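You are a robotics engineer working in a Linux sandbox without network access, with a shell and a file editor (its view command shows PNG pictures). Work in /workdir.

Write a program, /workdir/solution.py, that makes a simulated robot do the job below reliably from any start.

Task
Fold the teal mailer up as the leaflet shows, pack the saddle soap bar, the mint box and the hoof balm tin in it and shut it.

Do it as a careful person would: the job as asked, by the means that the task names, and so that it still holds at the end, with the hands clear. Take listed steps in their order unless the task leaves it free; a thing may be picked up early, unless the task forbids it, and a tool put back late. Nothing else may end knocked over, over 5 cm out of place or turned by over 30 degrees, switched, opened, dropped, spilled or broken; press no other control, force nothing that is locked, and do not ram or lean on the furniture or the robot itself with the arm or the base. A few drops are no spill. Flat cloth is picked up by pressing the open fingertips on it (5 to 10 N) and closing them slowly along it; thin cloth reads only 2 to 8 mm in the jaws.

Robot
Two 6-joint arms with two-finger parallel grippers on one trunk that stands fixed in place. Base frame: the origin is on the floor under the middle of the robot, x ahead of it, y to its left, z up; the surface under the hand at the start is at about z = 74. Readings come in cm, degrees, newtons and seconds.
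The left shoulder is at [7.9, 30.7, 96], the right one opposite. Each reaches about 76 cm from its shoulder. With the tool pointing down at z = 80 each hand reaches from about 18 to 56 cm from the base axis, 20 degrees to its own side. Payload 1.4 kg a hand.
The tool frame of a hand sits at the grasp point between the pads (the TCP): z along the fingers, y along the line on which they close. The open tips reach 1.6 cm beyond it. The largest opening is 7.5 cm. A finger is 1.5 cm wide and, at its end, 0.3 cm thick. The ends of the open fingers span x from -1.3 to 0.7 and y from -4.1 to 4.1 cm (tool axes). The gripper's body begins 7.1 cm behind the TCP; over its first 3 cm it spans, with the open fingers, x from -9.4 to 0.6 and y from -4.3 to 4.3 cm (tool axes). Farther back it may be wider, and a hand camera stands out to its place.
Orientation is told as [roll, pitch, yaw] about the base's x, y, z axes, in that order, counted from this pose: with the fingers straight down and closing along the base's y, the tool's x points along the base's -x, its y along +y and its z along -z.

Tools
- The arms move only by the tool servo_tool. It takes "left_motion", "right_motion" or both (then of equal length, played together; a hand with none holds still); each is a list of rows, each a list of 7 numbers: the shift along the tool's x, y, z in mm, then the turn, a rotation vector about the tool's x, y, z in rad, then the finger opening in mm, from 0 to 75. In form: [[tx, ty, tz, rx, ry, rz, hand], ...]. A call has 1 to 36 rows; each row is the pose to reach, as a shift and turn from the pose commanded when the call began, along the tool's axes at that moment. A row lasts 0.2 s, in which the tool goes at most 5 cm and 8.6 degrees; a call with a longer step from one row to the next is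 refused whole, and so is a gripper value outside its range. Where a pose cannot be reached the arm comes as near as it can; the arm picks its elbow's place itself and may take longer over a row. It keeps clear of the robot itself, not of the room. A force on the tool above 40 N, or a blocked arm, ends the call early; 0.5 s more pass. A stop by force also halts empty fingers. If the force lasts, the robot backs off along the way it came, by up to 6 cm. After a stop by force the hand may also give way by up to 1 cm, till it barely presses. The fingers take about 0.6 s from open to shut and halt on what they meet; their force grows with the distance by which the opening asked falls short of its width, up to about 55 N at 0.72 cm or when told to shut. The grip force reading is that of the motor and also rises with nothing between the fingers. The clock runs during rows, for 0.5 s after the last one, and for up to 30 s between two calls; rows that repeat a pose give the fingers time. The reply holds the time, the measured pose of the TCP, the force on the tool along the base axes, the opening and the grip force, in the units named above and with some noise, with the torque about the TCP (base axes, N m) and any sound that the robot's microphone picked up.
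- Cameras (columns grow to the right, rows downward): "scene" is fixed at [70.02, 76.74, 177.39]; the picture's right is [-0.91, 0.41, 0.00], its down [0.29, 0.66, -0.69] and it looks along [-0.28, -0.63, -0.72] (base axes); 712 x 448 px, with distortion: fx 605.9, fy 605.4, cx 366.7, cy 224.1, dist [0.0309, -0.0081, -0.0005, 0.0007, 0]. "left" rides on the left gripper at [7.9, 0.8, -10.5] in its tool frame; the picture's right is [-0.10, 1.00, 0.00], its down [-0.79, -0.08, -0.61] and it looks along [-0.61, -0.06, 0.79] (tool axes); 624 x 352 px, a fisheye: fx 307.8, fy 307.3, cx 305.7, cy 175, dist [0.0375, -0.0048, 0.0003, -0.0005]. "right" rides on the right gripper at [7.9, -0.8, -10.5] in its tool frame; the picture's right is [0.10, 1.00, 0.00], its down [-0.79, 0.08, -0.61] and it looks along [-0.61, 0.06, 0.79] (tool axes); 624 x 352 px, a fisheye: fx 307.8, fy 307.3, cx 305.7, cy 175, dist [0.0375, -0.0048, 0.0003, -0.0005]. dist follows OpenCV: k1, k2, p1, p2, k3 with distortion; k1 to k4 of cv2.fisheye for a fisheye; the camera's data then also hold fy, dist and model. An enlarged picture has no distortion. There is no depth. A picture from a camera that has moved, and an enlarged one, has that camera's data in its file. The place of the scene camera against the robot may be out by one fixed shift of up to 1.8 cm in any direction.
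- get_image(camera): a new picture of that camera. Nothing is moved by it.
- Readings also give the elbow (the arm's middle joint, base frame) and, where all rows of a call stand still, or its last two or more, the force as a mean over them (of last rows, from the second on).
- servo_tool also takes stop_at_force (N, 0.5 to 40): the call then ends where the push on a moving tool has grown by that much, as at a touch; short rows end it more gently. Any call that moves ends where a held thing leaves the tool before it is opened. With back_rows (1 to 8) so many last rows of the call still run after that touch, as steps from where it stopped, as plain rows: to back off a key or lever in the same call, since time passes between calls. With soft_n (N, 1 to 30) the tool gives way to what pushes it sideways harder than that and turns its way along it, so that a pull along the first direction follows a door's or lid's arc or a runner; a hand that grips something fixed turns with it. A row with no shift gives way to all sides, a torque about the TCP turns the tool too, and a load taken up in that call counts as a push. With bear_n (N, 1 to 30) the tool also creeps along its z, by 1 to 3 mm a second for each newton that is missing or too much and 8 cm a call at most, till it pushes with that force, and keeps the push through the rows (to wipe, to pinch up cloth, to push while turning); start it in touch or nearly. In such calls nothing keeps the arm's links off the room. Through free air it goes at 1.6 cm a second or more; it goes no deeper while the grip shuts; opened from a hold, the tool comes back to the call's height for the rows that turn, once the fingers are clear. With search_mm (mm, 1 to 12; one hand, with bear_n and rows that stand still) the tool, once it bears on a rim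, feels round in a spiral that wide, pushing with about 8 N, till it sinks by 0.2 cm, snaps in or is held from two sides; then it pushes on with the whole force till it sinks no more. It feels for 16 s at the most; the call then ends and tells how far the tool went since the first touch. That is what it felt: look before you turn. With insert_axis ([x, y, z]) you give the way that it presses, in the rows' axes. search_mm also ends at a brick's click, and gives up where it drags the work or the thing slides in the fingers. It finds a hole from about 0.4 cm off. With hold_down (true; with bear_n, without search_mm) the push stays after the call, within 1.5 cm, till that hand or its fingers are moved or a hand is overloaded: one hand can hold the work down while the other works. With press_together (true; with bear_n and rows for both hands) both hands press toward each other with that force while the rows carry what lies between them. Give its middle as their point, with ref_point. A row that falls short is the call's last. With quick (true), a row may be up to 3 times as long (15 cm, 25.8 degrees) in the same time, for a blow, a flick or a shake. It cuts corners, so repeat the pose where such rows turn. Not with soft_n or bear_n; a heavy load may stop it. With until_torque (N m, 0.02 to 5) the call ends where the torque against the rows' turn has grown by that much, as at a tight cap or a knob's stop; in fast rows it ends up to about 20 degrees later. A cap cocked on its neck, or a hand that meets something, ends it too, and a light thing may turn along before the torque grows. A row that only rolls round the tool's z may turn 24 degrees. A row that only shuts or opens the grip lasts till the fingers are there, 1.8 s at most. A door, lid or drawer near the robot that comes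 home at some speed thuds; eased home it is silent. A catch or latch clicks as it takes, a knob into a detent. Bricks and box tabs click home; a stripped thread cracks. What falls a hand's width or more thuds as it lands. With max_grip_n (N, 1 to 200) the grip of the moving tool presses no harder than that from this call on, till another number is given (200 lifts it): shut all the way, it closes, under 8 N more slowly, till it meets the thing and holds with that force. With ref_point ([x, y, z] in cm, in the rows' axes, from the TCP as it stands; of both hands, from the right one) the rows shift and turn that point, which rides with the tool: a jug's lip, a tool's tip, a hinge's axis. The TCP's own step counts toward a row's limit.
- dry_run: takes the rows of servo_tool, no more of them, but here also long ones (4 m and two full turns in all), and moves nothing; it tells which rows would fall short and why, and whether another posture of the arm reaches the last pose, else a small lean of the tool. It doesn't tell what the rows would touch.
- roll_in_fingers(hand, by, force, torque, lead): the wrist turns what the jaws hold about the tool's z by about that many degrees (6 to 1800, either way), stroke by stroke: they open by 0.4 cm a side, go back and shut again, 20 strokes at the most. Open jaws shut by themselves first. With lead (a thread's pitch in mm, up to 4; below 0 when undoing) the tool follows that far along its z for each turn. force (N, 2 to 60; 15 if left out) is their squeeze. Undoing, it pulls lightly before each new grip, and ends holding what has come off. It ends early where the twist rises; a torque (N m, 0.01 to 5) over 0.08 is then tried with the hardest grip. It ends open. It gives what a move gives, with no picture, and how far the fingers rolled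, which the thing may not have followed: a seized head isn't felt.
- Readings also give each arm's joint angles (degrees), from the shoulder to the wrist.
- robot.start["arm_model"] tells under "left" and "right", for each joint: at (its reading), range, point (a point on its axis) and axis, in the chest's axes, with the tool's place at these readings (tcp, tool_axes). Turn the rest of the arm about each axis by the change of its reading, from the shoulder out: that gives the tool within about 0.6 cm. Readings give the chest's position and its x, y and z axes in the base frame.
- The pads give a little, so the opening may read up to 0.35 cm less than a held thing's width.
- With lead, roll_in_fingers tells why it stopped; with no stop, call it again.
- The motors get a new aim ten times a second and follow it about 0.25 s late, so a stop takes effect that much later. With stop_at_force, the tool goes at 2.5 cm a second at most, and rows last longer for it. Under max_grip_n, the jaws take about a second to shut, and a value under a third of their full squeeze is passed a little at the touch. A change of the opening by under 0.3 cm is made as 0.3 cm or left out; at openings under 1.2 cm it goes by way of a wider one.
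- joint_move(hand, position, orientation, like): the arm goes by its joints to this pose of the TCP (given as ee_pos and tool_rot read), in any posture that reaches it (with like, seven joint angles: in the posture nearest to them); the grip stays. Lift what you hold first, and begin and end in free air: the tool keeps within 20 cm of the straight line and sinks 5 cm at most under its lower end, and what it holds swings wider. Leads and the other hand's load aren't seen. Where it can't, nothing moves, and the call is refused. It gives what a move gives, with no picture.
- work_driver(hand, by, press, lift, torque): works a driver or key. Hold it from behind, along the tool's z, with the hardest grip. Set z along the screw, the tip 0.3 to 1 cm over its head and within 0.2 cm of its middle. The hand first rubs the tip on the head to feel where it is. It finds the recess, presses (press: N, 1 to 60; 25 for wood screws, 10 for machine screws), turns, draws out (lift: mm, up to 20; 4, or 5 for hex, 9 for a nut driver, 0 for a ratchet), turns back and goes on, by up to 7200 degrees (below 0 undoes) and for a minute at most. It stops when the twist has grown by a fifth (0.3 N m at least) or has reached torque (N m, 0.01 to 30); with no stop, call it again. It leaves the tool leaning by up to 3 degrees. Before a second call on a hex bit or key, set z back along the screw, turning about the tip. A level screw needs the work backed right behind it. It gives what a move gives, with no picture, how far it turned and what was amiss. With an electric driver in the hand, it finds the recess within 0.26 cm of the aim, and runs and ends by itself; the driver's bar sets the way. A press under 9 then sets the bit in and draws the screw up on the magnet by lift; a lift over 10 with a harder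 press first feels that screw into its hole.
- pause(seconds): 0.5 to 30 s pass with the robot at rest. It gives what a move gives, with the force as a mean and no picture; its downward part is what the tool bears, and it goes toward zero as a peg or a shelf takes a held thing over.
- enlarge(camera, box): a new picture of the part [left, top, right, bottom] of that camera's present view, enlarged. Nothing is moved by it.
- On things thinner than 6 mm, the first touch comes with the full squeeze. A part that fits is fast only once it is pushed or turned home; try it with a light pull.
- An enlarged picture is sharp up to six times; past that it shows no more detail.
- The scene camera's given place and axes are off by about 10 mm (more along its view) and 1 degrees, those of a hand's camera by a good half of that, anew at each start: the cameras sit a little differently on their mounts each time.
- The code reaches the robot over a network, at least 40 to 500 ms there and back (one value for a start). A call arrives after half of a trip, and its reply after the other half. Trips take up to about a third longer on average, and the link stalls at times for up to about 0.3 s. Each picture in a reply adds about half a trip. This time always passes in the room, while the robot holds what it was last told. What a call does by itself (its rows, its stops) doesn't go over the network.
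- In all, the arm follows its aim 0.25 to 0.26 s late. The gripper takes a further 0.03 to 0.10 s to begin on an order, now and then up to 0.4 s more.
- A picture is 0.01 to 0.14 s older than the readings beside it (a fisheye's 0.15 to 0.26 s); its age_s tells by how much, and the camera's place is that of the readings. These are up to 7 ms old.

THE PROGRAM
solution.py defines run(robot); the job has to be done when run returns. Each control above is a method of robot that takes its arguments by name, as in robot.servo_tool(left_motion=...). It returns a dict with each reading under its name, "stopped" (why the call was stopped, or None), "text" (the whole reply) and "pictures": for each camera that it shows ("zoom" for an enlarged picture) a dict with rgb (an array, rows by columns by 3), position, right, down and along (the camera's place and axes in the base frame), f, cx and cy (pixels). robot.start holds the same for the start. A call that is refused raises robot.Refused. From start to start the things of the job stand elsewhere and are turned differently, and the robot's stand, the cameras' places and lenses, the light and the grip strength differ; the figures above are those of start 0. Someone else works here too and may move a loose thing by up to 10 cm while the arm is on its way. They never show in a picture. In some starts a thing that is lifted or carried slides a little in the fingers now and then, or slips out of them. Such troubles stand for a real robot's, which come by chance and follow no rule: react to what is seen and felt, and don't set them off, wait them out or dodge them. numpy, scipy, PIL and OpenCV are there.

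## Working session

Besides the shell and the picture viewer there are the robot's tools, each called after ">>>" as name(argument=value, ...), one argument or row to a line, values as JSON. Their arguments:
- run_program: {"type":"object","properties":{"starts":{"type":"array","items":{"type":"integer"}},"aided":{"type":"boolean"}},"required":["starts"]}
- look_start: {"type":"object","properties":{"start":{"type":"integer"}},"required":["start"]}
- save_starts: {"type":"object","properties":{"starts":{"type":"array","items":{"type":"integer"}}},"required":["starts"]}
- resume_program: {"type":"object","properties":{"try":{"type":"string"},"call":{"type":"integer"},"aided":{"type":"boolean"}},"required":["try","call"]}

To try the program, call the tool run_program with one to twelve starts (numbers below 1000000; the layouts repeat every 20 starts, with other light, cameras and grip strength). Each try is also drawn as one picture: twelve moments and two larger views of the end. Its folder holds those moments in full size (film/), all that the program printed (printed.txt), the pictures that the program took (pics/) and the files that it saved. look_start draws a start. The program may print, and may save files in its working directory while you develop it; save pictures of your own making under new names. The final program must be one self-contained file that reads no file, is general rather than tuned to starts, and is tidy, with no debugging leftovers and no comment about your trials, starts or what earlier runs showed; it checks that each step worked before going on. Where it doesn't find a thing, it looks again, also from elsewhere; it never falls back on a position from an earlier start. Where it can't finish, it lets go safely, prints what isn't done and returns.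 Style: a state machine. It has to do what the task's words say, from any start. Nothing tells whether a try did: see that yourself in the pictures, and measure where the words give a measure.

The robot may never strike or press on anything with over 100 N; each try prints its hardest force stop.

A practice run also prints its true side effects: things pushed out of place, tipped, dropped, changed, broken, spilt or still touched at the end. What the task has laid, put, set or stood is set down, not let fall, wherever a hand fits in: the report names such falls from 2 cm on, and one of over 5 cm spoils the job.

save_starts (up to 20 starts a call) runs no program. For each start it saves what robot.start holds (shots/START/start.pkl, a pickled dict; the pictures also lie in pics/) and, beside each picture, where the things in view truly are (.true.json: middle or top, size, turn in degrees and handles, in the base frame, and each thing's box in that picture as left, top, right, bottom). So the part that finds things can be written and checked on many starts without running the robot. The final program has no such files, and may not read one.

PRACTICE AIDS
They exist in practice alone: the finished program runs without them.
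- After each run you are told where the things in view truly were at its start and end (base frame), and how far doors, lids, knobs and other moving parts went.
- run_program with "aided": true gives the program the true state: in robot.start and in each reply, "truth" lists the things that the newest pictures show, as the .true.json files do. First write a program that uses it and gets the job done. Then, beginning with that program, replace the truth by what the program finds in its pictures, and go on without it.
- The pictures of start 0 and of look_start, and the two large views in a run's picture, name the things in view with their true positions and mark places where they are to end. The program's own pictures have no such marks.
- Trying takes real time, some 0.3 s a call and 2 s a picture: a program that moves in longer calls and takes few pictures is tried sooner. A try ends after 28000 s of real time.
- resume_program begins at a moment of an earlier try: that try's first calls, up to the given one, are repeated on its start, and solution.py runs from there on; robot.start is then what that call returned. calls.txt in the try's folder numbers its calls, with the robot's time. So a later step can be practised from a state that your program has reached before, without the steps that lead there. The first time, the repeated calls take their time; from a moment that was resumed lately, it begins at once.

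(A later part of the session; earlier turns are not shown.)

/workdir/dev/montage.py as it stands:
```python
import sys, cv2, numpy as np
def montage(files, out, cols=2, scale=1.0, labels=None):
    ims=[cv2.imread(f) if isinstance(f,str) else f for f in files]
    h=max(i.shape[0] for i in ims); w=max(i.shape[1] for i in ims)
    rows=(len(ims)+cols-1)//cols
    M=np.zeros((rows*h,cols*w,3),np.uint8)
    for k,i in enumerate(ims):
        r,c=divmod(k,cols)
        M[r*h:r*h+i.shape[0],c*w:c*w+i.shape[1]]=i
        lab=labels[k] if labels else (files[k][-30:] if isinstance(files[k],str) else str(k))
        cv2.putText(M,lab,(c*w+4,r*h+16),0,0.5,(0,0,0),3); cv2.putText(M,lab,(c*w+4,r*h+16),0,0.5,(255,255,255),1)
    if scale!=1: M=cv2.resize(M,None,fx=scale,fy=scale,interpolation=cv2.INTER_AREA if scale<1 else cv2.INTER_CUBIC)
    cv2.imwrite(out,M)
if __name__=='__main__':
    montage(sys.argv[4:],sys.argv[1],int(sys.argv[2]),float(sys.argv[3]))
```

```bash
cd /workdir; cat src/b_model.py
```

```text
# ---------------------------------------------------------------- the mailer

CARD = 0.27
HALF_WIDTH, HALF_DEPTH, HEIGHT = 9.33, 5.15, 6.3
EAR_HINGE, EAR_END = 8.99, 13.58
WING_HINGE, WING_END = 8.21, 13.5
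FRONT_END, LID_HINGE, TUCK_HINGE, TUCK_END = 11.39, 11.44, 21.48, 27.12
TOP_HINGE, INNER_HINGE, INNER_END = 15.63, 16.3, 22.23

Panel = namedtuple('Panel', 'parent pivot axis outline')


def mailer_panels():
    """The blank's panels, parents first, with their outlines as they lie flat."""
    panels = {}

    def add(name, parent, pivot, axis, outline):
        panels[name] = Panel(parent, vec(*pivot, CARD / 2), vec(*axis, 0), np.array(outline, float))

    def both(half):
        return half + [(-x, y) for x, y in half[::-1]]

    add('base', None, (0, 0), (1, 0), both([(HALF_WIDTH, -HALF_DEPTH), (HALF_WIDTH, HALF_DEPTH)]))
    add('front', 'base', (0, -HALF_DEPTH), (-1, 0),
        both([(0.3, -10.34), (0.8, -10.6), (1.12, -FRONT_END), (EAR_HINGE, -FRONT_END), (EAR_HINGE, -HALF_DEPTH)]))
    add('back', 'base', (0, HALF_DEPTH), (1, 0), both([(EAR_HINGE, HALF_DEPTH), (EAR_HINGE, LID_HINGE)]))
    add('lid', 'back', (0, LID_HINGE), (1, 0), both([(WING_HINGE, LID_HINGE), (WING_HINGE, TUCK_HINGE)]))
    add('tuck', 'lid', (0, TUCK_HINGE), (1, 0),
        both([(7.68, TUCK_HINGE), (7.68, 24.9), (7.52, 25.75), (7.0, 26.52), (6.28, 26.98), (5.5, TUCK_END)]))
    ear = [(EAR_HINGE, 5.5), (13.2, 5.5), (EAR_END, 5.88), (EAR_END, 9.62), (11.15, 11.04), (EAR_HINGE, 11.18)]
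    flaps = [
        ('front ear', 'front', EAR_HINGE, [(x, -y) for x, y in ear[::-1]]),
        ('back ear', 'back', EAR_HINGE, ear),
        ('wing', 'lid', WING_HINGE, [(WING_HINGE, 11.78), (9.43, 12.02), (10.68, 12.72), (11.78, 13.7),
                                     (12.8, 14.95), (WING_END, 16), (WING_END, 18.8), (WING_HINGE, 20.78)]),
        ('outer', 'base', HALF_WIDTH, [(HALF_WIDTH, -HALF_DEPTH), (9.8, -5.28), (TOP_HINGE, -5.28),
                                       (TOP_HINGE, 5.28), (9.8, 5.28), (HALF_WIDTH, HALF_DEPTH)]),
        ('top', '{} outer', TOP_HINGE, [(TOP_HINGE, -4.86), (INNER_HINGE, -4.83),
                                        (INNER_HINGE, 4.83), (TOP_HINGE, 4.86)]),
        ('inner', '{} top', INNER_HINGE, [(INNER_HINGE, -4.83), (INNER_END, -4.5),
                                          (INNER_END, 4.5), (INNER_HINGE, 4.83)])]
    for hand, side in SIDE.items():
        for name, parent, hinge, outline in flaps:
            add(f'{hand} {name}', parent.format(hand), (side * hinge, 0), (0, -side),
                [(side * x, y) for x, y in outline[::side]])
    return panels


PANELS = mailer_panels()
NAMES = list(PANELS)
CHART_SCALE, CHART_HALF = 40, 30


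def panel_chart():
    """A raster of the flat blank that holds each panel's number, and -1 beside the card."""
    chart = np.full((2 * CHART_HALF * CHART_SCALE,) * 2, -1, np.int16)
    for number, panel in reversed(list(enumerate(PANELS.values()))):
        cv2.fillPoly(chart, [np.round((panel.outline + CHART_HALF) * CHART_SCALE).astype(np.int32)], number)
    return chart


CHART = panel_chart()


def panel_at(points):
    cell = np.clip((points[..., :2] + CHART_HALF) * CHART_SCALE + 0.5, 0, len(CHART) - 1).astype(int)
    return CHART[cell[..., 1], cell[..., 0]]


def rim_samples(step=0.45):
    """Points on both faces along all panels' rims: panel number, place on the flat blank, direction."""
    rows = []
    for number, panel in enumerate(PANELS.values()):
        for a, b in zip(panel.outline, np.roll(panel.outline, -1, 0)):
            count = int(np.linalg.norm(b - a) / step)
            rows += [(number, *(a + (b - a) * (i + 0.5) / count), z, *unit(b - a), 0)
                     for i in range(count) for z in (0, CARD)]
    rows = np.array(rows)
    rows = rows[(np.abs(rows[:, 1]) < INNER_END - 0.1) | (np.abs(rows[:, 2]) > 1.3)]      # the tabs are white
    return rows[:, 0].astype(int), rows[:, 1:4], rows[:, 4:]


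RIM_PANEL, RIM_POINT, RIM_DIRECTION = rim_samples()


class Mailer:
    """The mailer's place on the table (x, y, yaw) and the angle of each crease."""

    def __init__(self, values):
        self.values = {**dict.fromkeys(NAMES[1:], 0.0), **values}
        self.R, self.origin = rot(EZ, self['yaw']), vec(self['x'], self['y'], TABLE)
        frames = {}
        for name, panel in PANELS.items():
            R, t = frames.get(panel.parent, (self.R, self.origin))
            fold = rot(panel.axis, self[name]) if panel.parent else np.eye(3)
            frames[name] = R @ fold, t + R @ (panel.pivot - fold @ panel.pivot)
        self.turns, self.shifts = (np.array(part) for part in zip(*frames.values()))

    def __getitem__(self, key):
        return self.values[key]

    def but(self, changes):
        return Mailer({**self.values, **changes})

    def world(self, point):
        return self.origin + np.asarray(point, float) @ self.R.T

    def local(self, point):
        return (point - self.origin) @ self.R

    def place(self, numbers, points):
        """Where points of the flat blank, each on its panel, now are in the room."""
        return np.einsum('...ij,...j->...i', self.turns[numbers], points) + self.shifts[numbers]

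    def cast(self, eye, rays):
        """For each ray: the distance to the card, and whether it meets a teal face there and not a cut edge."""
        eyes = np.einsum('pi,pij->pj', eye - self.shifts, self.turns)[:, None]
        rays = np.einsum('ni,pij->pnj', rays, self.turns)
        faces = (vec(0, CARD)[:, None, None] - eyes[..., 2]) / (rays[..., 2] + 1e-9)
        near, far = faces.min(0), faces.max(0)
        first, second = (panel_at(eyes + rays * t[..., None]) for t in (near, far))
        own = np.arange(len(NAMES))[:, None]
        distance = np.where(first == own, near, np.where(second == own, far, np.inf))
        distance[near <= 0] = np.inf
        hit, column = distance.argmin(0), np.arange(rays.shape[1])
        distance = distance[hit, column]
        return distance, np.isfinite(distance) & (first[hit, column] >= 0)


# ---------------------------------------------------------------- pictures

class View:
    """A hand camera's picture with the camera's pose and the joint readings that go with it."""

    def __init__(self, hand, picture, q, lead, pose):
        self.hand, self.q, self.lead = hand, q, lead
        self.eye, self.axes = pose
        self.focal, self.centre = vec(picture['f'], picture['fy']), vec(picture['cx'], picture['cy'])
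        self.lens = np.r_[np.asarray(picture['dist'])[::-1], 1]
        self.rgb = np.asarray(picture['rgb'])
        colour = self.rgb.astype(np.float32)
        red, green, blue = np.moveaxis(colour, -1, 0)
        bright = colour.mean(-1)
        self.teal = ((green + blue) / 2 - red) / (bright + 20)
        grey = (np.ptp(cv2.blur(colour, (3, 3)), axis=-1) < 0.2 * bright + 8) & (bright < 130)
        robot = cv2.morphologyEx(grey.astype(np.uint8), cv2.MORPH_OPEN, np.ones((5, 5), np.uint8))
        self.hidden = cv2.dilate(robot, np.ones((7, 7), np.uint8)).astype(np.float32)

    def project(self, points, pose=None):
        eye, axes = pose or (self.eye, self.axes)
        p = (points - eye) @ axes
        off = np.linalg.norm(p[..., :2], axis=-1, keepdims=True) + 1e-9
        angle = np.minimum(np.arctan2(off, p[..., 2:]), 1.6)
        return self.centre + self.focal * p[..., :2] / off * angle * np.polyval(self.lens, angle ** 2)

    def rays(self, pixels):
        p = (pixels - self.centre) / self.focal
        off = angle = np.linalg.norm(p, axis=-1, keepdims=True) + 1e-9
        for _ in range(5):
            angle = off / np.polyval(self.lens, np.minimum(angle, 1.6) ** 2)
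        return np.concatenate([p / off * np.sin(angle), np.cos(angle)], -1) @ self.axes.T


def sample(image, pixels, outside=np.nan):
    pixels = np.ascontiguousarray(pixels, np.float32)
    return cv2.remap(image, pixels, None, cv2.INTER_LINEAR, borderMode=cv2.BORDER_CONSTANT, borderValue=outside)


Edges = namedtuple('Edges', 'index target normal offset found')


def match_edges(view, mailer, reach, chosen=None):
    """Where the teal ends in the picture, within reach pixels of each rim point that should show it."""
    index = np.arange(len(RIM_PANEL)) if chosen is None else np.flatnonzero(chosen)
    points = mailer.place(RIM_PANEL[index], RIM_POINT[index])
    pixels = view.project(points)
    along = view.project(mailer.place(RIM_PANEL[index], RIM_POINT[index] + 0.1 * RIM_DIRECTION[index])) - pixels
    normal = unit(along)[:, ::-1] * [1, -1]
    sides = np.concatenate([pixels - 0.7 * normal, pixels + 0.7 * normal])
    distance, teal = (part.reshape(2, -1) for part in mailer.cast(view.eye, view.rays(sides)))
    keep = (teal[0] != teal[1]) & (distance.min(0) > np.linalg.norm(points - view.eye, axis=1) - 0.6)
    keep &= (sample(view.hidden, pixels[None], 1)[0] < 0.5) & (np.linalg.norm(along, axis=1) > 0.2)
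    index, pixels, normal = index[keep], pixels[keep], (normal * np.where(teal[:1].T, 1, -1))[keep]
    if not len(index):
        return Edges(index, pixels, normal, np.zeros(0), np.zeros(0, bool))
    steps = np.arange(-reach - 2.5, reach + 2.6, 0.5)
    profile = np.nan_to_num(sample(view.teal, pixels[:, None] + normal[:, None] * steps[:, None]))
    drop = profile[:, :-4] - profile[:, 4:]
    score = np.where(profile[:, :-10] > 0.2, drop[:, 3:-3], 0) * (1 - 0.3 * np.abs(steps[5:-5]) / reach)
    best, row = score.argmax(1), np.arange(len(index))
    before, peak, after = (drop[row, best + k] for k in (2, 3, 4))
    offset = steps[5:-5][best] + 0.25 * np.clip((before - after) / np.minimum(before - 2 * peak + after, -1e-6), -2, 2)
    return Edges(index, pixels + normal * offset[:, None], normal, offset, score[row, best] > 0.1)


def edge_errors(view, mailer, edges, pose=None):
    pixels = view.project(mailer.place(RIM_PANEL[edges.index], RIM_POINT[edges.index]), pose)
    return ((pixels - edges.target) * edges.normal).sum(1)[edges.found]


def robust_step(errors, x, spread, scale):
    """Two reweighted Gauss-Newton steps on errors(x), with x held near 0 by its spread; also x's information."""
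    for _ in range(2):
        error = errors(x)
        jacobian = np.stack([(errors(x + step) - error) / 0.01 for step in 0.01 * np.eye(len(x))], 1)
        weighted = jacobian.T / (1 + (error / scale) ** 2) / (4 * scale) ** 2
        information = weighted @ jacobian
        x = x - np.linalg.solve(information + np.diag(spread ** -2.0), weighted @ error + x / spread ** 2)
    return x, information


def nudged(pose, x):
    return pose[0] + x[:3], rotvec(x[3:]) @ pose[1]


def fit_camera(view, mailer):
    """Moves the view's camera till the mailer fits its picture; gives the count of edge points that agree."""
    start, x = (view.eye, view.axes), np.zeros(6)
    for reach in (36, 28, 20, 14, 9, 5, 3, 2):
        edges = match_edges(view, mailer, reach)
        x, view.information = robust_step(lambda y: edge_errors(view, mailer, edges, nudged(start, y)),
                                          x, vec(2, 2, 2, 5, 5, 5), max(reach / 4, 0.6))
        view.eye, view.axes = nudged(start, x)
    agree = (np.abs(edge_errors(view, mailer, edges)) < 1.2).sum()
    return agree if agree > 0.7 * len(edges.index) else 0


MAP_X, MAP_Y = np.arange(0, 90, 0.5), np.arange(-75, 75, 0.5)
MAP_POINTS = np.stack([*np.meshgrid(MAP_X, MAP_Y), np.full((len(MAP_Y), len(MAP_X)), TABLE)], -1)


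def search_blank(views):
    """The flat blank's rough place, by sliding its shape over the pictures as laid on the table."""
    evidence = 0
    for view in views:
        pixels = view.project(MAP_POINTS)
        evidence = evidence + np.clip(5 * sample(view.teal, pixels, 0), -1, 1) * (sample(view.hidden, pixels, 1) < 0.5)
    evidence = np.pad(evidence.astype(np.float32), 60)
    grid = np.stack([*np.meshgrid(*[np.arange(-60, 61) * 0.5] * 2), np.zeros((121, 121))], -1)
    results = []
    for yaw in range(-180, 180, 4):
        shape = (panel_at(grid @ rot(EZ, yaw)) >= 0).astype(np.float32)
        scores = cv2.matchTemplate(evidence, 2 * shape - cv2.dilate(shape, np.ones((13, 13))), cv2.TM_CCORR)
        _, score, _, (column, row) = cv2.minMaxLoc(scores)
        results.append((score / shape.sum(), MAP_X[column], MAP_Y[row], yaw))
    score, x, y, yaw = max(results)
    return Mailer({'x': x, 'y': y, 'yaw': yaw}) if score > 0.3 else None


def calibrate(arms, views, mailer):
    """Fits both arms' errors and the blank's place to views whose cameras were fitted to that blank.
    Gives the blank and each view's misfit; the views' cameras are moved along with the blank."""
    whiten = [np.linalg.cholesky(np.linalg.inv(np.linalg.inv(view.information + 1e-3 * np.eye(6))
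                                               + np.diag(vec(0.05, 0.05, 0.05, 0.12, 0.12, 0.12) ** 2))).T
              for view in views]
    seen = [(mailer.local(view.eye), mailer.R.T @ view.axes) for view in views]

    def misfits(x):
        for arm, errors in zip(arms.values(), x[3:].reshape(2, -1)):
            arm.errors = Arm.PRIOR + errors * Arm.SPREAD
        origin, R, rows = vec(x[0], x[1], TABLE), rot(EZ, x[2]), []
        for view, (eye, axes), weight in zip(views, seen, whiten):
            arm = arms[view.hand]
            view.eye, view.axes = origin + R @ eye, R @ axes
            eye, axes = arm.camera(view.q + arm.deviation(view.q, view.lead))
            rows.append(weight @ np.r_[eye - view.eye, logrot(axes @ view.axes.T)])
        return np.array(rows)

    first = np.r_[mailer['x'], mailer['y'], mailer['yaw'],
                  np.ravel([(arm.errors - Arm.PRIOR) / Arm.SPREAD for arm in arms.values()])]
    x = least_squares(lambda y: np.r_[misfits(y).ravel(), y[3:]], first, method='lm', ftol=1e-4).x
    return mailer.but({'x': x[0], 'y': x[1], 'yaw': x[2]}), np.sqrt((misfits(x) ** 2).mean(1))
```

>>> resume_program(
  try="032_start7",
  call=74,
  aided=true,
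)

```text
start 7: the program ran to its end; ended at 191 s after 11 calls; force stops 0; side effects: prize box left roll is still touched; prize box left inner is still touched; picture: runs/041_start7/film.png
truly, at the start (base frame, cm): teal mailer middle [38.3, -1.0, 74.1], turned -90.0 degrees; saddle soap bar middle [64.7, 21.2, 74.9], turned -48.0 degrees; teal mailer inside top [38.7, -1.0, 74.3], turned -90.0 degrees; mint box middle [52.5, 30.1, 74.8], turned 78.0 degrees; hoof balm tin middle [36.5, -51.7, 74.9], turned 162.0 degrees; teal mailer right front ear middle [30.0, -12.2, 74.1], turned to -0.0 degrees (shut 90.0, open 0.0); teal mailer right outer wall middle [38.2, -13.5, 74.1], turned to -0.0 degrees (shut 90.0, open 0.0); teal mailer right wall top middle [38.2, -17.0, 74.1], turned to -0.0 degrees (shut 90.0, open 0.0); teal mailer left front ear middle [30.2, 10.3, 74.1], turned to -0.0 degrees (shut 90.0, open 0.0); teal mailer front wall middle [30.0, -1.0, 74.1], turned to 0.0 degrees (shut 90.0, open 0.0); teal mailer right inner wall middle [38.2, -20.4, 74.1], turned to -0.0 degrees (shut 90.0, open 0.0); teal mailer left outer wall middle [38.3, 11.5, 74.1], turned to -0.0 degrees (shut 90.0, open 0.0); teal mailer left wall top middle [38.3, 15.0, 74.1], turned to -0.0 degrees (shut 90.0, open 0.0); teal mailer left inner wall middle [38.4, 18.4, 74.1], turned to -0.0 degrees (shut 90.0, open 0.0); teal mailer right back ear middle [46.4, -12.3, 74.1], turned to 0.0 degrees (shut 90.0, open 0.0); teal mailer left back ear middle [46.5, 10.2, 74.1], turned to 0.0 degrees (shut 90.0, open 0.0)
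truly, at the end (base frame, cm): teal mailer middle [29.8, 0.6, 74.2], turned -114.0 degrees; saddle soap bar middle [64.7, 21.2, 74.9], turned -48.0 degrees; teal mailer inside top [30.2, 0.5, 74.3], turned -114.0 degrees; mint box middle [52.5, 30.1, 74.8], turned 78.0 degrees; hoof balm tin middle [36.5, -51.7, 74.9], turned 162.0 degrees; teal mailer left wall top middle [36.3, 15.2, 74.1], turned to -0.2 degrees (shut 90.0, open 0.0); teal mailer left inner wall middle [37.7, 18.3, 74.1], turned to 0.3 degrees (shut 90.0, open 0.0); teal mailer left outer wall middle [34.9, 12.1, 74.2], turned to -0.0 degrees (shut 90.0, open 0.0); teal mailer left back ear middle [41.1, 7.9, 76.2], turned to 1.2 degrees (shut 90.0, open 0.0); teal mailer left front ear middle [27.1, 14.2, 75.1], turned to 0.8 degrees (shut 90.0, open 0.0); teal mailer right front ear middle [18.0, -6.4, 75.1], turned to 0.0 degrees (shut 90.0, open 0.0); teal mailer front wall middle [22.4, 3.9, 75.1], turned to 18.5 degrees (shut 90.0, open 0.0); teal mailer left lid wing middle [46.3, 4.8, 81.9], turned to -1.1 degrees (shut 90.0, open 0.0); teal mailer right outer wall middle [24.8, -10.8, 74.2], turned to 0.1 degrees (shut 90.0, open 0.0); teal mailer right wall top middle [23.3, -14.0, 74.2], turned to -0.0 degrees (shut 90.0, open 0.0); teal mailer back wall middle [36.7, -2.4, 76.3], turned to 43.1 degrees (shut 90.0, open 0.0)
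truly, parts that move: teal mailer right front ear turns from 90 (shut) to 0 (open) degrees: -0 at the start, -0 to -0 on the way, 0 at the end; teal mailer right outer wall turns from 90 (shut) to 0 (open) degrees: -0 at the start, -0 to 0.1 on the way, 0.1 at the end; teal mailer right wall top turns from 90 (shut) to 0 (open) degrees: -0 at the start, -0 to -0 on the way, -0 at the end; teal mailer left front ear turns from 90 (shut) to 0 (open) degrees: -0 at the start, -0 to 0.8 on the way, 0.8 at the end; teal mailer front wall turns from 90 (shut) to 0 (open) degrees: 0 at the start, 0 to 18.5 on the way, 18.5 at the end; teal mailer right inner wall turns from 90 (shut) to 0 (open) degrees: -0 at the start, -0 to -0 on the way, 0 at the end; teal mailer left outer wall turns from 90 (shut) to 0 (open) degrees: -0 at the start, -0 to 0.8 on the way, -0 at the end; teal mailer left wall top turns from 90 (shut) to 0 (open) degrees: -0 at the start, -0.3 to 0.1 on the way, -0.2 at the end
```

```bash
cd /workdir; cat dev/last.sh; cat dev/hooks.py; dev/last.sh 5 0.42
```

```text
#!/bin/bash
# last.sh [cols scale]: the newest run's log and a montage of its zooms
d=$(ls -d /workdir/runs/* | tail -1); echo $d; cat $d/log.txt
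n=$(grep -c '^#' $d/log.txt); python3 /workdir/dev/montage.py /workdir/view/a.png ${1:-3} ${2:-0.62} $(ls $d/pics/*_zoom.png | tail -${3:-$n})


# ================================================================ development hooks
import sys, pickle, base64, time, traceback, zlib
np.set_printoptions(precision=2, suppress=True, linewidth=170)
SHORT={'front wall':'front','back wall':'back','lid':'lid','tuck flap':'tuck'}
for _h in HANDS:
    SHORT.update({f'{_h} front ear':f'{_h} front ear',f'{_h} back ear':f'{_h} back ear',f'{_h} lid wing':f'{_h} wing',f'{_h} outer wall':f'{_h} outer',f'{_h} wall top':f'{_h} top',f'{_h} inner wall':f'{_h} inner'})
def abbr(n): return ''.join(w[0] for w in n.split()) if ' ' in n else n
class Spy:
    """Counts calls and keeps the newest truth."""
    def __init__(s,robot,n=0):
        s.robot=robot; s.n=n; s.start=robot.start; s.Refused=robot.Refused; s.truth={}; s.take(robot.start); s.time=robot.start.get('time',0); s.scene=robot.start['pictures'].get('scene')
    def take(s,r):
        s.new={t['name']:t for t in r.get('truth',[]) or []}; s.truth.update(s.new); s.time=r.get('time',getattr(s,'__dict__').get('time',0))
    def __getattr__(s,name):
        def call(**kw):
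            r=getattr(s.robot,name)(**kw); s.n+=1
            if r.get('pictures'): s.take(r)
            s.time=r.get('time',s.time)
            extra=[l for l in r['text'].splitlines() if any(w in l.lower() for w in ('sound','click','heard','thud','short','could not','left the'))]
            if r.get('stopped') or extra: print('   !',s.n,r.get('stopped'),[e[:200] for e in extra])
            return r
        return call
    def mailer(s):
        m=s.truth['teal mailer']; v={'x':m['centre'][0],'y':m['centre'][1],'yaw':m['yaw']}
        v.update({SHORT[n[12:]]:t['now'] for n,t in s.truth.items() if n[12:] in SHORT and 'now' in t})
        return Mailer(v)
    def snap(s,tag='',at=(0,3,4),half=17):
        c=s.scene; d=s.mailer().world(at)-c['position']; z=d@c['along']; u=c['cx']+c['f']*(d@c['right'])/z; v=c['cy']+c['f']*(d@c['down'])/z; r=half*c['f']/z
        s.enlarge(camera='scene',box=[int(b) for b in (max(0,u-r*1.5),max(0,v-r),min(712,u+r*1.5),min(448,v+r))])
        m=s.mailer(); seen={SHORT.get(n[12:]) for n in s.new}
        print(f"#{s.n} t{s.time:.0f} {tag} M({m['x']},{m['y']},{m['yaw']:.0f}) tilt{s.truth['teal mailer'].get('tilt')}",' '.join(f"{abbr(k)}{'=' if k in seen else '~'}{m[k]:.0f}" for k in NAMES[1:] if abs(m[k])>0.6),'?',','.join(abbr(k) for k in ('front','back','lid','tuck') if k not in seen))
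        return m
def save(name,rig,**more):
    spy=rig.robot; rig.robot=None; reply=rig.reply; rig.reply={k:v for k,v in reply.items() if k!='pictures'}
    scene={k:v for k,v in spy.scene.items() if k!='rgb'}
    open(f'ck_{name}.pkl','wb').write(pickle.dumps(dict(n=spy.n,hands={h:a.__dict__|{'pose':tuple(a.pose)} for h,a in rig.hands.items()},reply=rig.reply,sounds=rig.sounds,scene=scene,truth=spy.truth,more=more)))
    rig.robot=spy; rig.reply=reply; print('saved',name,'call',spy.n)
def restore(robot):
    d=pickle.loads(zlib.decompress(base64.b64decode(CHECKPOINT))); rig=Rig.__new__(Rig); rig.robot=Spy(robot,d['n']); rig.robot.scene=d['scene']; rig.robot.truth=d['truth']
    rig.reply=d['reply']; rig.sounds=d['sounds']; rig.hands={}
    for h,a in d['hands'].items():
        rig.hands[h]=Hand.__new__(Hand); rig.hands[h].__dict__.update(a); rig.hands[h].pose=Pose(*a['pose'])
    return rig,d['more']
def report(rig,m,hand,tag=''):
    p=rig.at(hand); w=rig.hands[hand].pose
    print(f"  {tag} {hand[0]} tip={m.local(p.tip)} e={(p.tip-w.tip)@m.R} dR={(logrot(p.R@w.R.T)@m.R).round(0)} g={p.gap}")
def keep_view(rig,hand,tag):
    v=rig.view(hand); m=rig.robot.mailer()
    pickle.dump(dict(hand=hand,picture=dict(rgb=v.rgb,f=v.focal[0],fy=v.focal[1],cx=v.centre[0],cy=v.centre[1],dist=v.lens[:-1][::-1]),q=v.q,lead=v.lead,pose=(v.eye,v.axes),truth=m.values),open(f'view_{rig.robot.n:03d}_{tag}.pkl','wb'))
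    return v
def logged(body):
    def run(robot):
        out=sys.stdout; sys.stdout=open('log.txt','w',buffering=1)
        try: body(robot)
        except Exception: print(traceback.format_exc()[-900:])
        finally: sys.stdout=out
    return run
/workdir/runs/041_start7
#75 t151  M(37.6,0.0,-89) tilt0 front=18 back=38 lid~-6 tuck~-2 lbe=1 lo=1 rw=15 ? lid,tuck
#84 t185 back M(29.8,0.6,-114) tilt0 front~18 back=44 lid=1 tuck=-1 lfe=1 lbe=1 lw=-1 rbe=1 rw=15 ? front
   ! 85 None ["right hand out of reach, approached as far as the arm can: row 22 (row 22: the arm would meet the robot's body; short by 0.6 cm and 2.0 degrees)"]
; x.look('',**tr)
    ~~~~^^^^^^^^^^^^^^^^^^^^^^^^^^^^^^^^^^^^^^^^^^^^^^^^^^^^^^^^^^^^^^^^^^^^^^^^^^^^^^^^^^^^
  File "solution.py", line 871, in go
    super().go(hand,*poses,**o)
    ~~~~~~~~~~^^^^^^^^^^^^^^^^^
  File "solution.py", line 595, in go
    self.rig.move({hand: [self.placed(hand, pose) for pose in poses]}, **options)
    ~~~~~~~~~~~~~^^^^^^^^^^^^^^^^^^^^^^^^^^^^^^^^^^^^^^^^^^^^^^^^^^^^^^^^^^^^^^^^
  File "solution.py", line 519, in move
    self.play({hand: poses + poses[-1:] * rest for hand, poses in steps.items()}, **options)
    ~~~~~~~~~^^^^^^^^^^^^^^^^^^^^^^^^^^^^^^^^^^^^^^^^^^^^^^^^^^^^^^^^^^^^^^^^^^^^^^^^^^^^^^^
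  File "solution.py", line 533, in play
    self.send(rows[first:first + ROWS_IN_CALL], options)
    ~~~~~~~~~^^^^^^^^^^^^^^^^^^^^^^^^^^^^^^^^^^^^^^^^^^^
  File "solution.py", line 544, in send
    raise Setback(trouble)
<run_path>.Setback: an arm fell short
```

View /workdir/view/a.png

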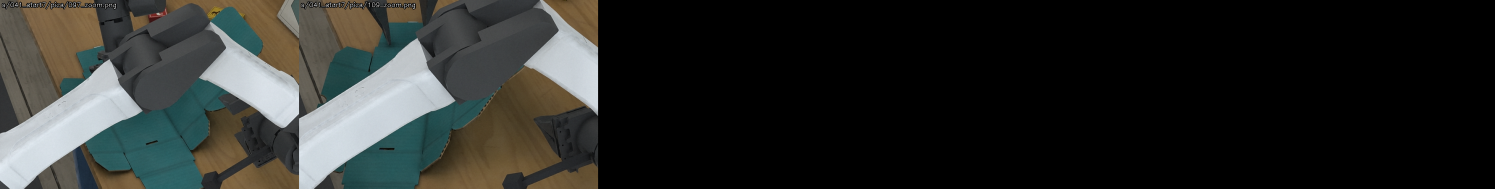

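```bash
cd /workdir; for g in g11 g15 g16; do echo "== $g"; cat dev/$g.py; done; cat runs/039_start7/log.txt; cat runs/032_start7/log.txt; tail -14 runs/041_start7/calls.txt | cut -c1-200; ls runs/041_start7 runs/041_start7/film
```

```text
== g11
@logged
def run(robot):
    x=X(robot); x.look(assume={'right wing':14}); x.trace=dict(at=(0,3,4),half=21)
    x.slide_under_lid('right'); x.trace=None; x.let_go('left',2); x.hold('left',2,-7.4,22,above=2.5,gap=1.5); x.trace=dict(at=(0,3,4),half=21)
    x.tip_base('right'); x.look('down'); x.trace=None
    x.let_go('left',6); x.look('free',{'front':26}); x.hold('left',3,0,20,above=6); x.look('held'); x.trace=dict(at=(0,3,4),half=21)
    x.raise_back_wall('right'); x.look('up',{'back':41}); x.save('up'); x.trace=None
    x.let_go('left',5); x.hold('left',18.8,0); x.trace=dict(at=(0,3,4),half=21)
    x.bend_back_wall('right'); x.look('back',{'back':78})
    x.go('right',Pose(vec(17,-4,12),tool(45,(-25,5)),0),Pose(vec(4,-13,9),tool(90,(0,8)),0)); x.look(); x.save('back')
    x.bend_front_wall('right'); x.look('bent',{'front':78})
    x.go('right',Pose(vec(14,-8,14),tool(0,(-25,10)),7.5),rest=5); keep_view(x.rig,'right','walls'); x.look(); x.save('walls')
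== g15
@logged
def run(robot):
    x=X(robot); x.look('',{'back':38,'front':18}); x.let_go('left',5); x.hold('left',18.8,0); tr=dict(at=(2,0,3),half=14); x.trace=tr; hand='right'; rest=x.mailer['back']
    def pose(angle, push=0.0, X=7.0, clear=0.0):
        along, normal = swing(EY, EZ, angle)
        place = vec(X, HALF_DEPTH, CARD / 2) + 5.8 * along - (np.interp(angle,(100,150),(0.8,.25)) + clear) * normal
        R = rot(EX, np.interp(angle, (40, 80), (16, 0))) @ tool(0, (-np.interp(angle, (70, 110, 150), (74, 60,30)), 0))
        return Pose(place, R, 0, push * normal)
    x.go(hand, pose(rest, 0, 17, 1.3), rest=1); x.go(hand, pose(rest, 0, 7, 1.3), speed=1.2)
    x.go(hand,*(pose(a,3) for a in steps(rest,140,7)),speed=.9,rest=2)
    for a,f in ((146,8),(151,15),(156,23),(160,31)):
        x.go(hand,pose(a,f),speed=.9,rest=4)
    x.go(hand, *(pose(a) for a in steps(160, 70, 12)), pose(70, 0, 17), speed=1.5); x.look('back',{'back':85},**tr)
    x.go('right',Pose(vec(17,-4,12),tool(45,(-25,5)),0),Pose(vec(4,-13,9),tool(90,(0,8)),0)); x.look('',**tr); x.save('back')
    hinge, rest = vec(-3.5, -HALF_DEPTH, CARD / 2), x.mailer['front']
    def pose(angle, f=3.0):
        along, normal = swing(-EY, EZ, angle)
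        if angle < 80: place, push = hinge + (FRONT_END - HALF_DEPTH) * along - vec(0, 0.65, 2), f * EY
        else: place, push = hinge + 4.8 * along - np.interp(angle,(100,150),(.5,.25)) * normal, f * normal
        return Pose(np.maximum(place, vec(-99, -99, 0.3)), tool(90, (-18, 8)), 0, push)
    first = pose(rest, 0)
    x.go(hand, first._replace(tip=first.tip + vec(0, -1.2, 3)), first._replace(tip=first.tip - 1.2 * EY), speed=1.2, rest=1)
    x.go(hand, first, *map(pose, steps(rest, 140, 6)), speed=0.7)
    for a,f in ((146,8),(151,15),(156,23),(160,31)):
        x.go(hand,pose(a,f),speed=.9,rest=4)
    last = pose(66, 0)
    x.go(hand, *(pose(angle, 0) for angle in steps(160, 66, 12)), last._replace(tip=last.tip + 6 * EZ), speed=1.2)
    x.go('right',Pose(vec(20,-8,14),tool(0,(-35,10)),0),rest=3); x.look('',**tr); x.save('walls')
== g16
@logged
def run(robot):
    x=X(robot); tr=dict(at=(2,0,3),half=14); hand='right'
    def pose(angle, f=5.0):
        hinge = vec(-3.5, -HALF_DEPTH, CARD / 2)
        along, normal = swing(-EY, EZ, angle)
        if angle < 80: place, push = hinge + (FRONT_END - HALF_DEPTH) * along - vec(0, 0.65, 2), .6*f * EY
        else: place, push = hinge + 4.8 * along - np.interp(angle,(100,150),(.5,.25)) * normal, f * normal
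        return Pose(np.maximum(place, vec(-99, -99, 0.3)), tool(90, (-18, 8)), 0, push)
    rest=x.mailer['front']; first = pose(rest, 0)
    x.go(hand, first._replace(tip=first.tip + vec(0, -1.2, 3)), first._replace(tip=first.tip - 1.2 * EY), speed=1.2, rest=1)
    x.go(hand, first, *map(pose, steps(rest, 90, 6)), speed=0.7); x.look('90',**tr)
    for a,f,t in ((143,8,.5),(143,8,10),(143,8,30),(148,16,10),(153,24,10)):
        x.go(hand,*map(pose,steps(90,140,7)),pose(a,f),speed=.8,rest=1); x.rig.wait(t); x.look(f'f{f} t{t} {x.where(hand)}',**tr)
        x.go(hand, *(pose(angle, 0) for angle in steps(a, 80, 12)),pose(80,0)._replace(tip=pose(80,0).tip-1.5*EY),speed=1.5,rest=2); x.look('',**tr)
    last = pose(66, 0); x.go(hand,last._replace(tip=last.tip + vec(0,-1,7)), speed=1.2)
    x.go('right',Pose(vec(20,-8,14),tool(0,(-35,10)),0),rest=3); x.look('',**tr); x.rig.wait(30); x.look('',**tr); x.save('walls')
#75 t151  M(37.6,0.0,-89) tilt0 front=18 back=38 lid~-6 tuck~-2 lbe=1 lo=1 rw=15 ? lid,tuck
#82 t170 r[7.1 0.8 3.9] e[ 0.1 -0.2 -0.3] g0.00/39 M(36.5,-0.1,-92) tilt0 front~18 back=135 tuck~-2 rw=15 ? front,tuck
#84 t173 r[7.4 0.6 3.3] e[ 0.4  0.1 -0.3] g0.00/39 M(36.5,-0.1,-92) tilt0 front~18 back=139 tuck~-2 lbe=-6 rbe=-6 rw=15 ? front,tuck
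#86 t176 r[7.7 0.6 2.5] e[ 0.7  0.4 -0.7] g0.00/39 M(36.5,-0.1,-92) tilt0 front~18 back=143 tuck~-2 lbe=-14 rbe=-14 rw=15 ? front,tuck
#88 t178 r[7.9 0.  2. ] e[ 0.9  0.1 -0.7] g0.00/39 M(36.5,-0.1,-92) tilt0 front~18 back=149 tuck~-2 lbe=-27 rbe=-27 rw=15 ? front,tuck
#90 t181 r[ 8.  -0.4  1.2] e[ 1.  -0.2 -1.2] g0.00/38 M(36.4,-0.1,-92) tilt0 front~18 back=155 tuck~-2 lbe=-49 rbe=-49 rw=15 ? front,lid,tuck
#92 t189 back M(36.4,-0.1,-92) tilt0 front~18 back~155 tuck~-2 lbe=-32 rbe=-31 rw=15 ? front,back,lid,tuck
#94 t195  M(36.5,-0.1,-92) tilt0 front=18 back~155 tuck~-2 lbe=-32 rbe~-31 rw=15 ? back,tuck
saved back call 94
#97 t204 r[-3.2 -3.8  3. ] e[ 0.3 -2.2 -0.4] g0.00/38 M(37.6,-0.2,-89) tilt0 front=104 back=93 tuck~-2 lbe=-32 rbe~-31 rw~15 ? tuck
#99 t207 r[-2.7 -3.3  1.6] e[ 0.8 -2.  -1.4] g0.00/39 M(38.6,-0.2,-87) tilt0 front=102 back=93 tuck~-2 lbe=-32 rbe~-31 rw~15 ? tuck
#101 t210 r[-2.1 -2.8  0.3] e[ 1.4 -1.7 -2.4] g0.00/39 M(39.3,-0.1,-85) tilt0 front=103 back=92 tuck~-2 lbe=-32 rbe~-31 rw~15 ? tuck
#103 t212 r[-2.  -2.7  0.1] e[ 1.5 -1.8 -2.2] g0.00/39 M(39.4,-0.1,-85) tilt0 front=103 back=92 tuck~-2 lbe=-32 rbe~-31 rw~15 ? tuck
#105 t215 r[-1.9 -2.8 -0. ] e[ 1.6 -2.  -2.1] g0.00/39 M(39.4,-0.1,-85) tilt0 front=103 back=92 tuck~-2 lbe=-32 rbe~-31 rw~15 ? tuck
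#108 t227  M(39.4,-0.1,-85) tilt0 front=60 back=92 tuck~-2 lbe=-32 lo=-1 rbe~-31 rw=15 ? lid,tuck
saved walls call 108
#53 t106  M(38.3,-1.0,-90) tilt0 rw=14 ? 
#56 t112 r[14.5 13.4  0.2] e[ 0.   0.1 -0.1] g7.5 M(38.3,-1.0,-90) tilt0 rw=14 ? lid,tuck
#58 t116 r[ 7.2 13.6  0.1] e[ 0.7  0.3 -0.2] g7.5 M(38.3,-1.0,-90) tilt0 back=5 rw=17 ? 
#63 t128 r[ 7.1  5.  15.1] e[ 0.3 -0.1 -0.5] g7.5 M(35.6,0.0,-89) tilt52 front=52 back=10 lo=5 rw=16 ? 
#65 t131 down M(37.5,0.0,-89) tilt15 front=15 lo=3 rw=15 ro=3 ? 
#67 t135 free M(37.6,0.1,-89) tilt1 front=18 lo=1 rw=16 ? 
#70 t140 held M(37.6,0.1,-89) tilt0 front=18 back=3 lbe=1 lo=1 rw=16 ? 
#72 t146 r[7.3 7.1 7.7] e[ 0.5  0.5 -0.7] g7.5 M(37.6,0.1,-89) tilt0 front=18 back=83 lid=-6 tuck=-2 lbe=1 lo=1 rw=16 ? 
#74 t151 up M(37.6,0.0,-89) tilt0 front=18 back=38 lid~-6 tuck~-2 lbe=1 lo=1 rw=15 ? lid,tuck
saved up call 74
#81 t170 r[ 7.  -0.3  4.3] e[ 0.   0.1 -0.2] g0.0 M(36.7,-0.1,-92) tilt0 front~18 back=139 tuck~-2 lbe=-6 rbe=-6 rw=15 ? front,tuck
#83 t175 back M(36.7,-0.1,-92) tilt0 front~18 back~139 tuck~-2 lbe=-1 lw=-1 rbe=-1 rw=15 ? front,back,lid,tuck
#85 t181  M(36.7,-0.1,-92) tilt0 front=18 back=73 tuck~-2 lbe=-1 lw=-1 rbe~-1 rw~15 ? lid,tuck
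saved back call 85
#88 t188 r[-3.3 -5.3  4.8] e[0.2 0.3 0.3] g0.0 M(37.6,-0.1,-89) tilt0 front=86 back=73 tuck~-2 lbe=-1 lw=-1 rbe~-1 rw~15 ? tuck
#90 t192 r[-3.3 -2.   2.8] e[ 0.2 -0.2 -0.1] g0.0 M(37.6,-0.1,-89) tilt0 front=138 back=73 tuck~-2 lfe=-4 lbe=-1 lw=-1 rfe=-4 rbe~-1 rw~15 ? tuck
#92 t197 bent M(37.6,-0.1,-89) tilt0 front=76 back=73 tuck~-2 lfe=-1 lbe=-1 lw=-1 rfe=-1 rbe~-1 rw~15 ? tuck
#95 t203  M(37.6,-0.1,-89) tilt0 front~76 back~73 tuck~-2 lfe=-1 lbe=-1 lw=-1 rfe=-1 rbe~-1 rw=15 ? front,back,lid,tuck
saved walls call 95
72 146.2 s enlarge
73 151.2 s servo_tool
74 151.4 s enlarge
75 151.8 s enlarge
76 155.0 s servo_tool
77 156.9 s servo_tool
78 160.5 s servo_tool
79 162.2 s servo_tool
80 164.8 s servo_tool
81 171.2 s servo_tool
82 178.9 s pause
83 184.8 s servo_tool
84 185.1 s enlarge
85 190.4 s servo_tool
runs/041_start7:
calls.txt
film
film.png
log.txt
pics
printed.txt
solution.py

runs/041_start7/film:
00_151s.png
01_151s.png
02_161s.png
03_161s.png
04_161s.png
05_171s.png
06_171s.png
07_185s.png
08_185s.png
09_185s.png
10_191s.png
11_191s.png
```

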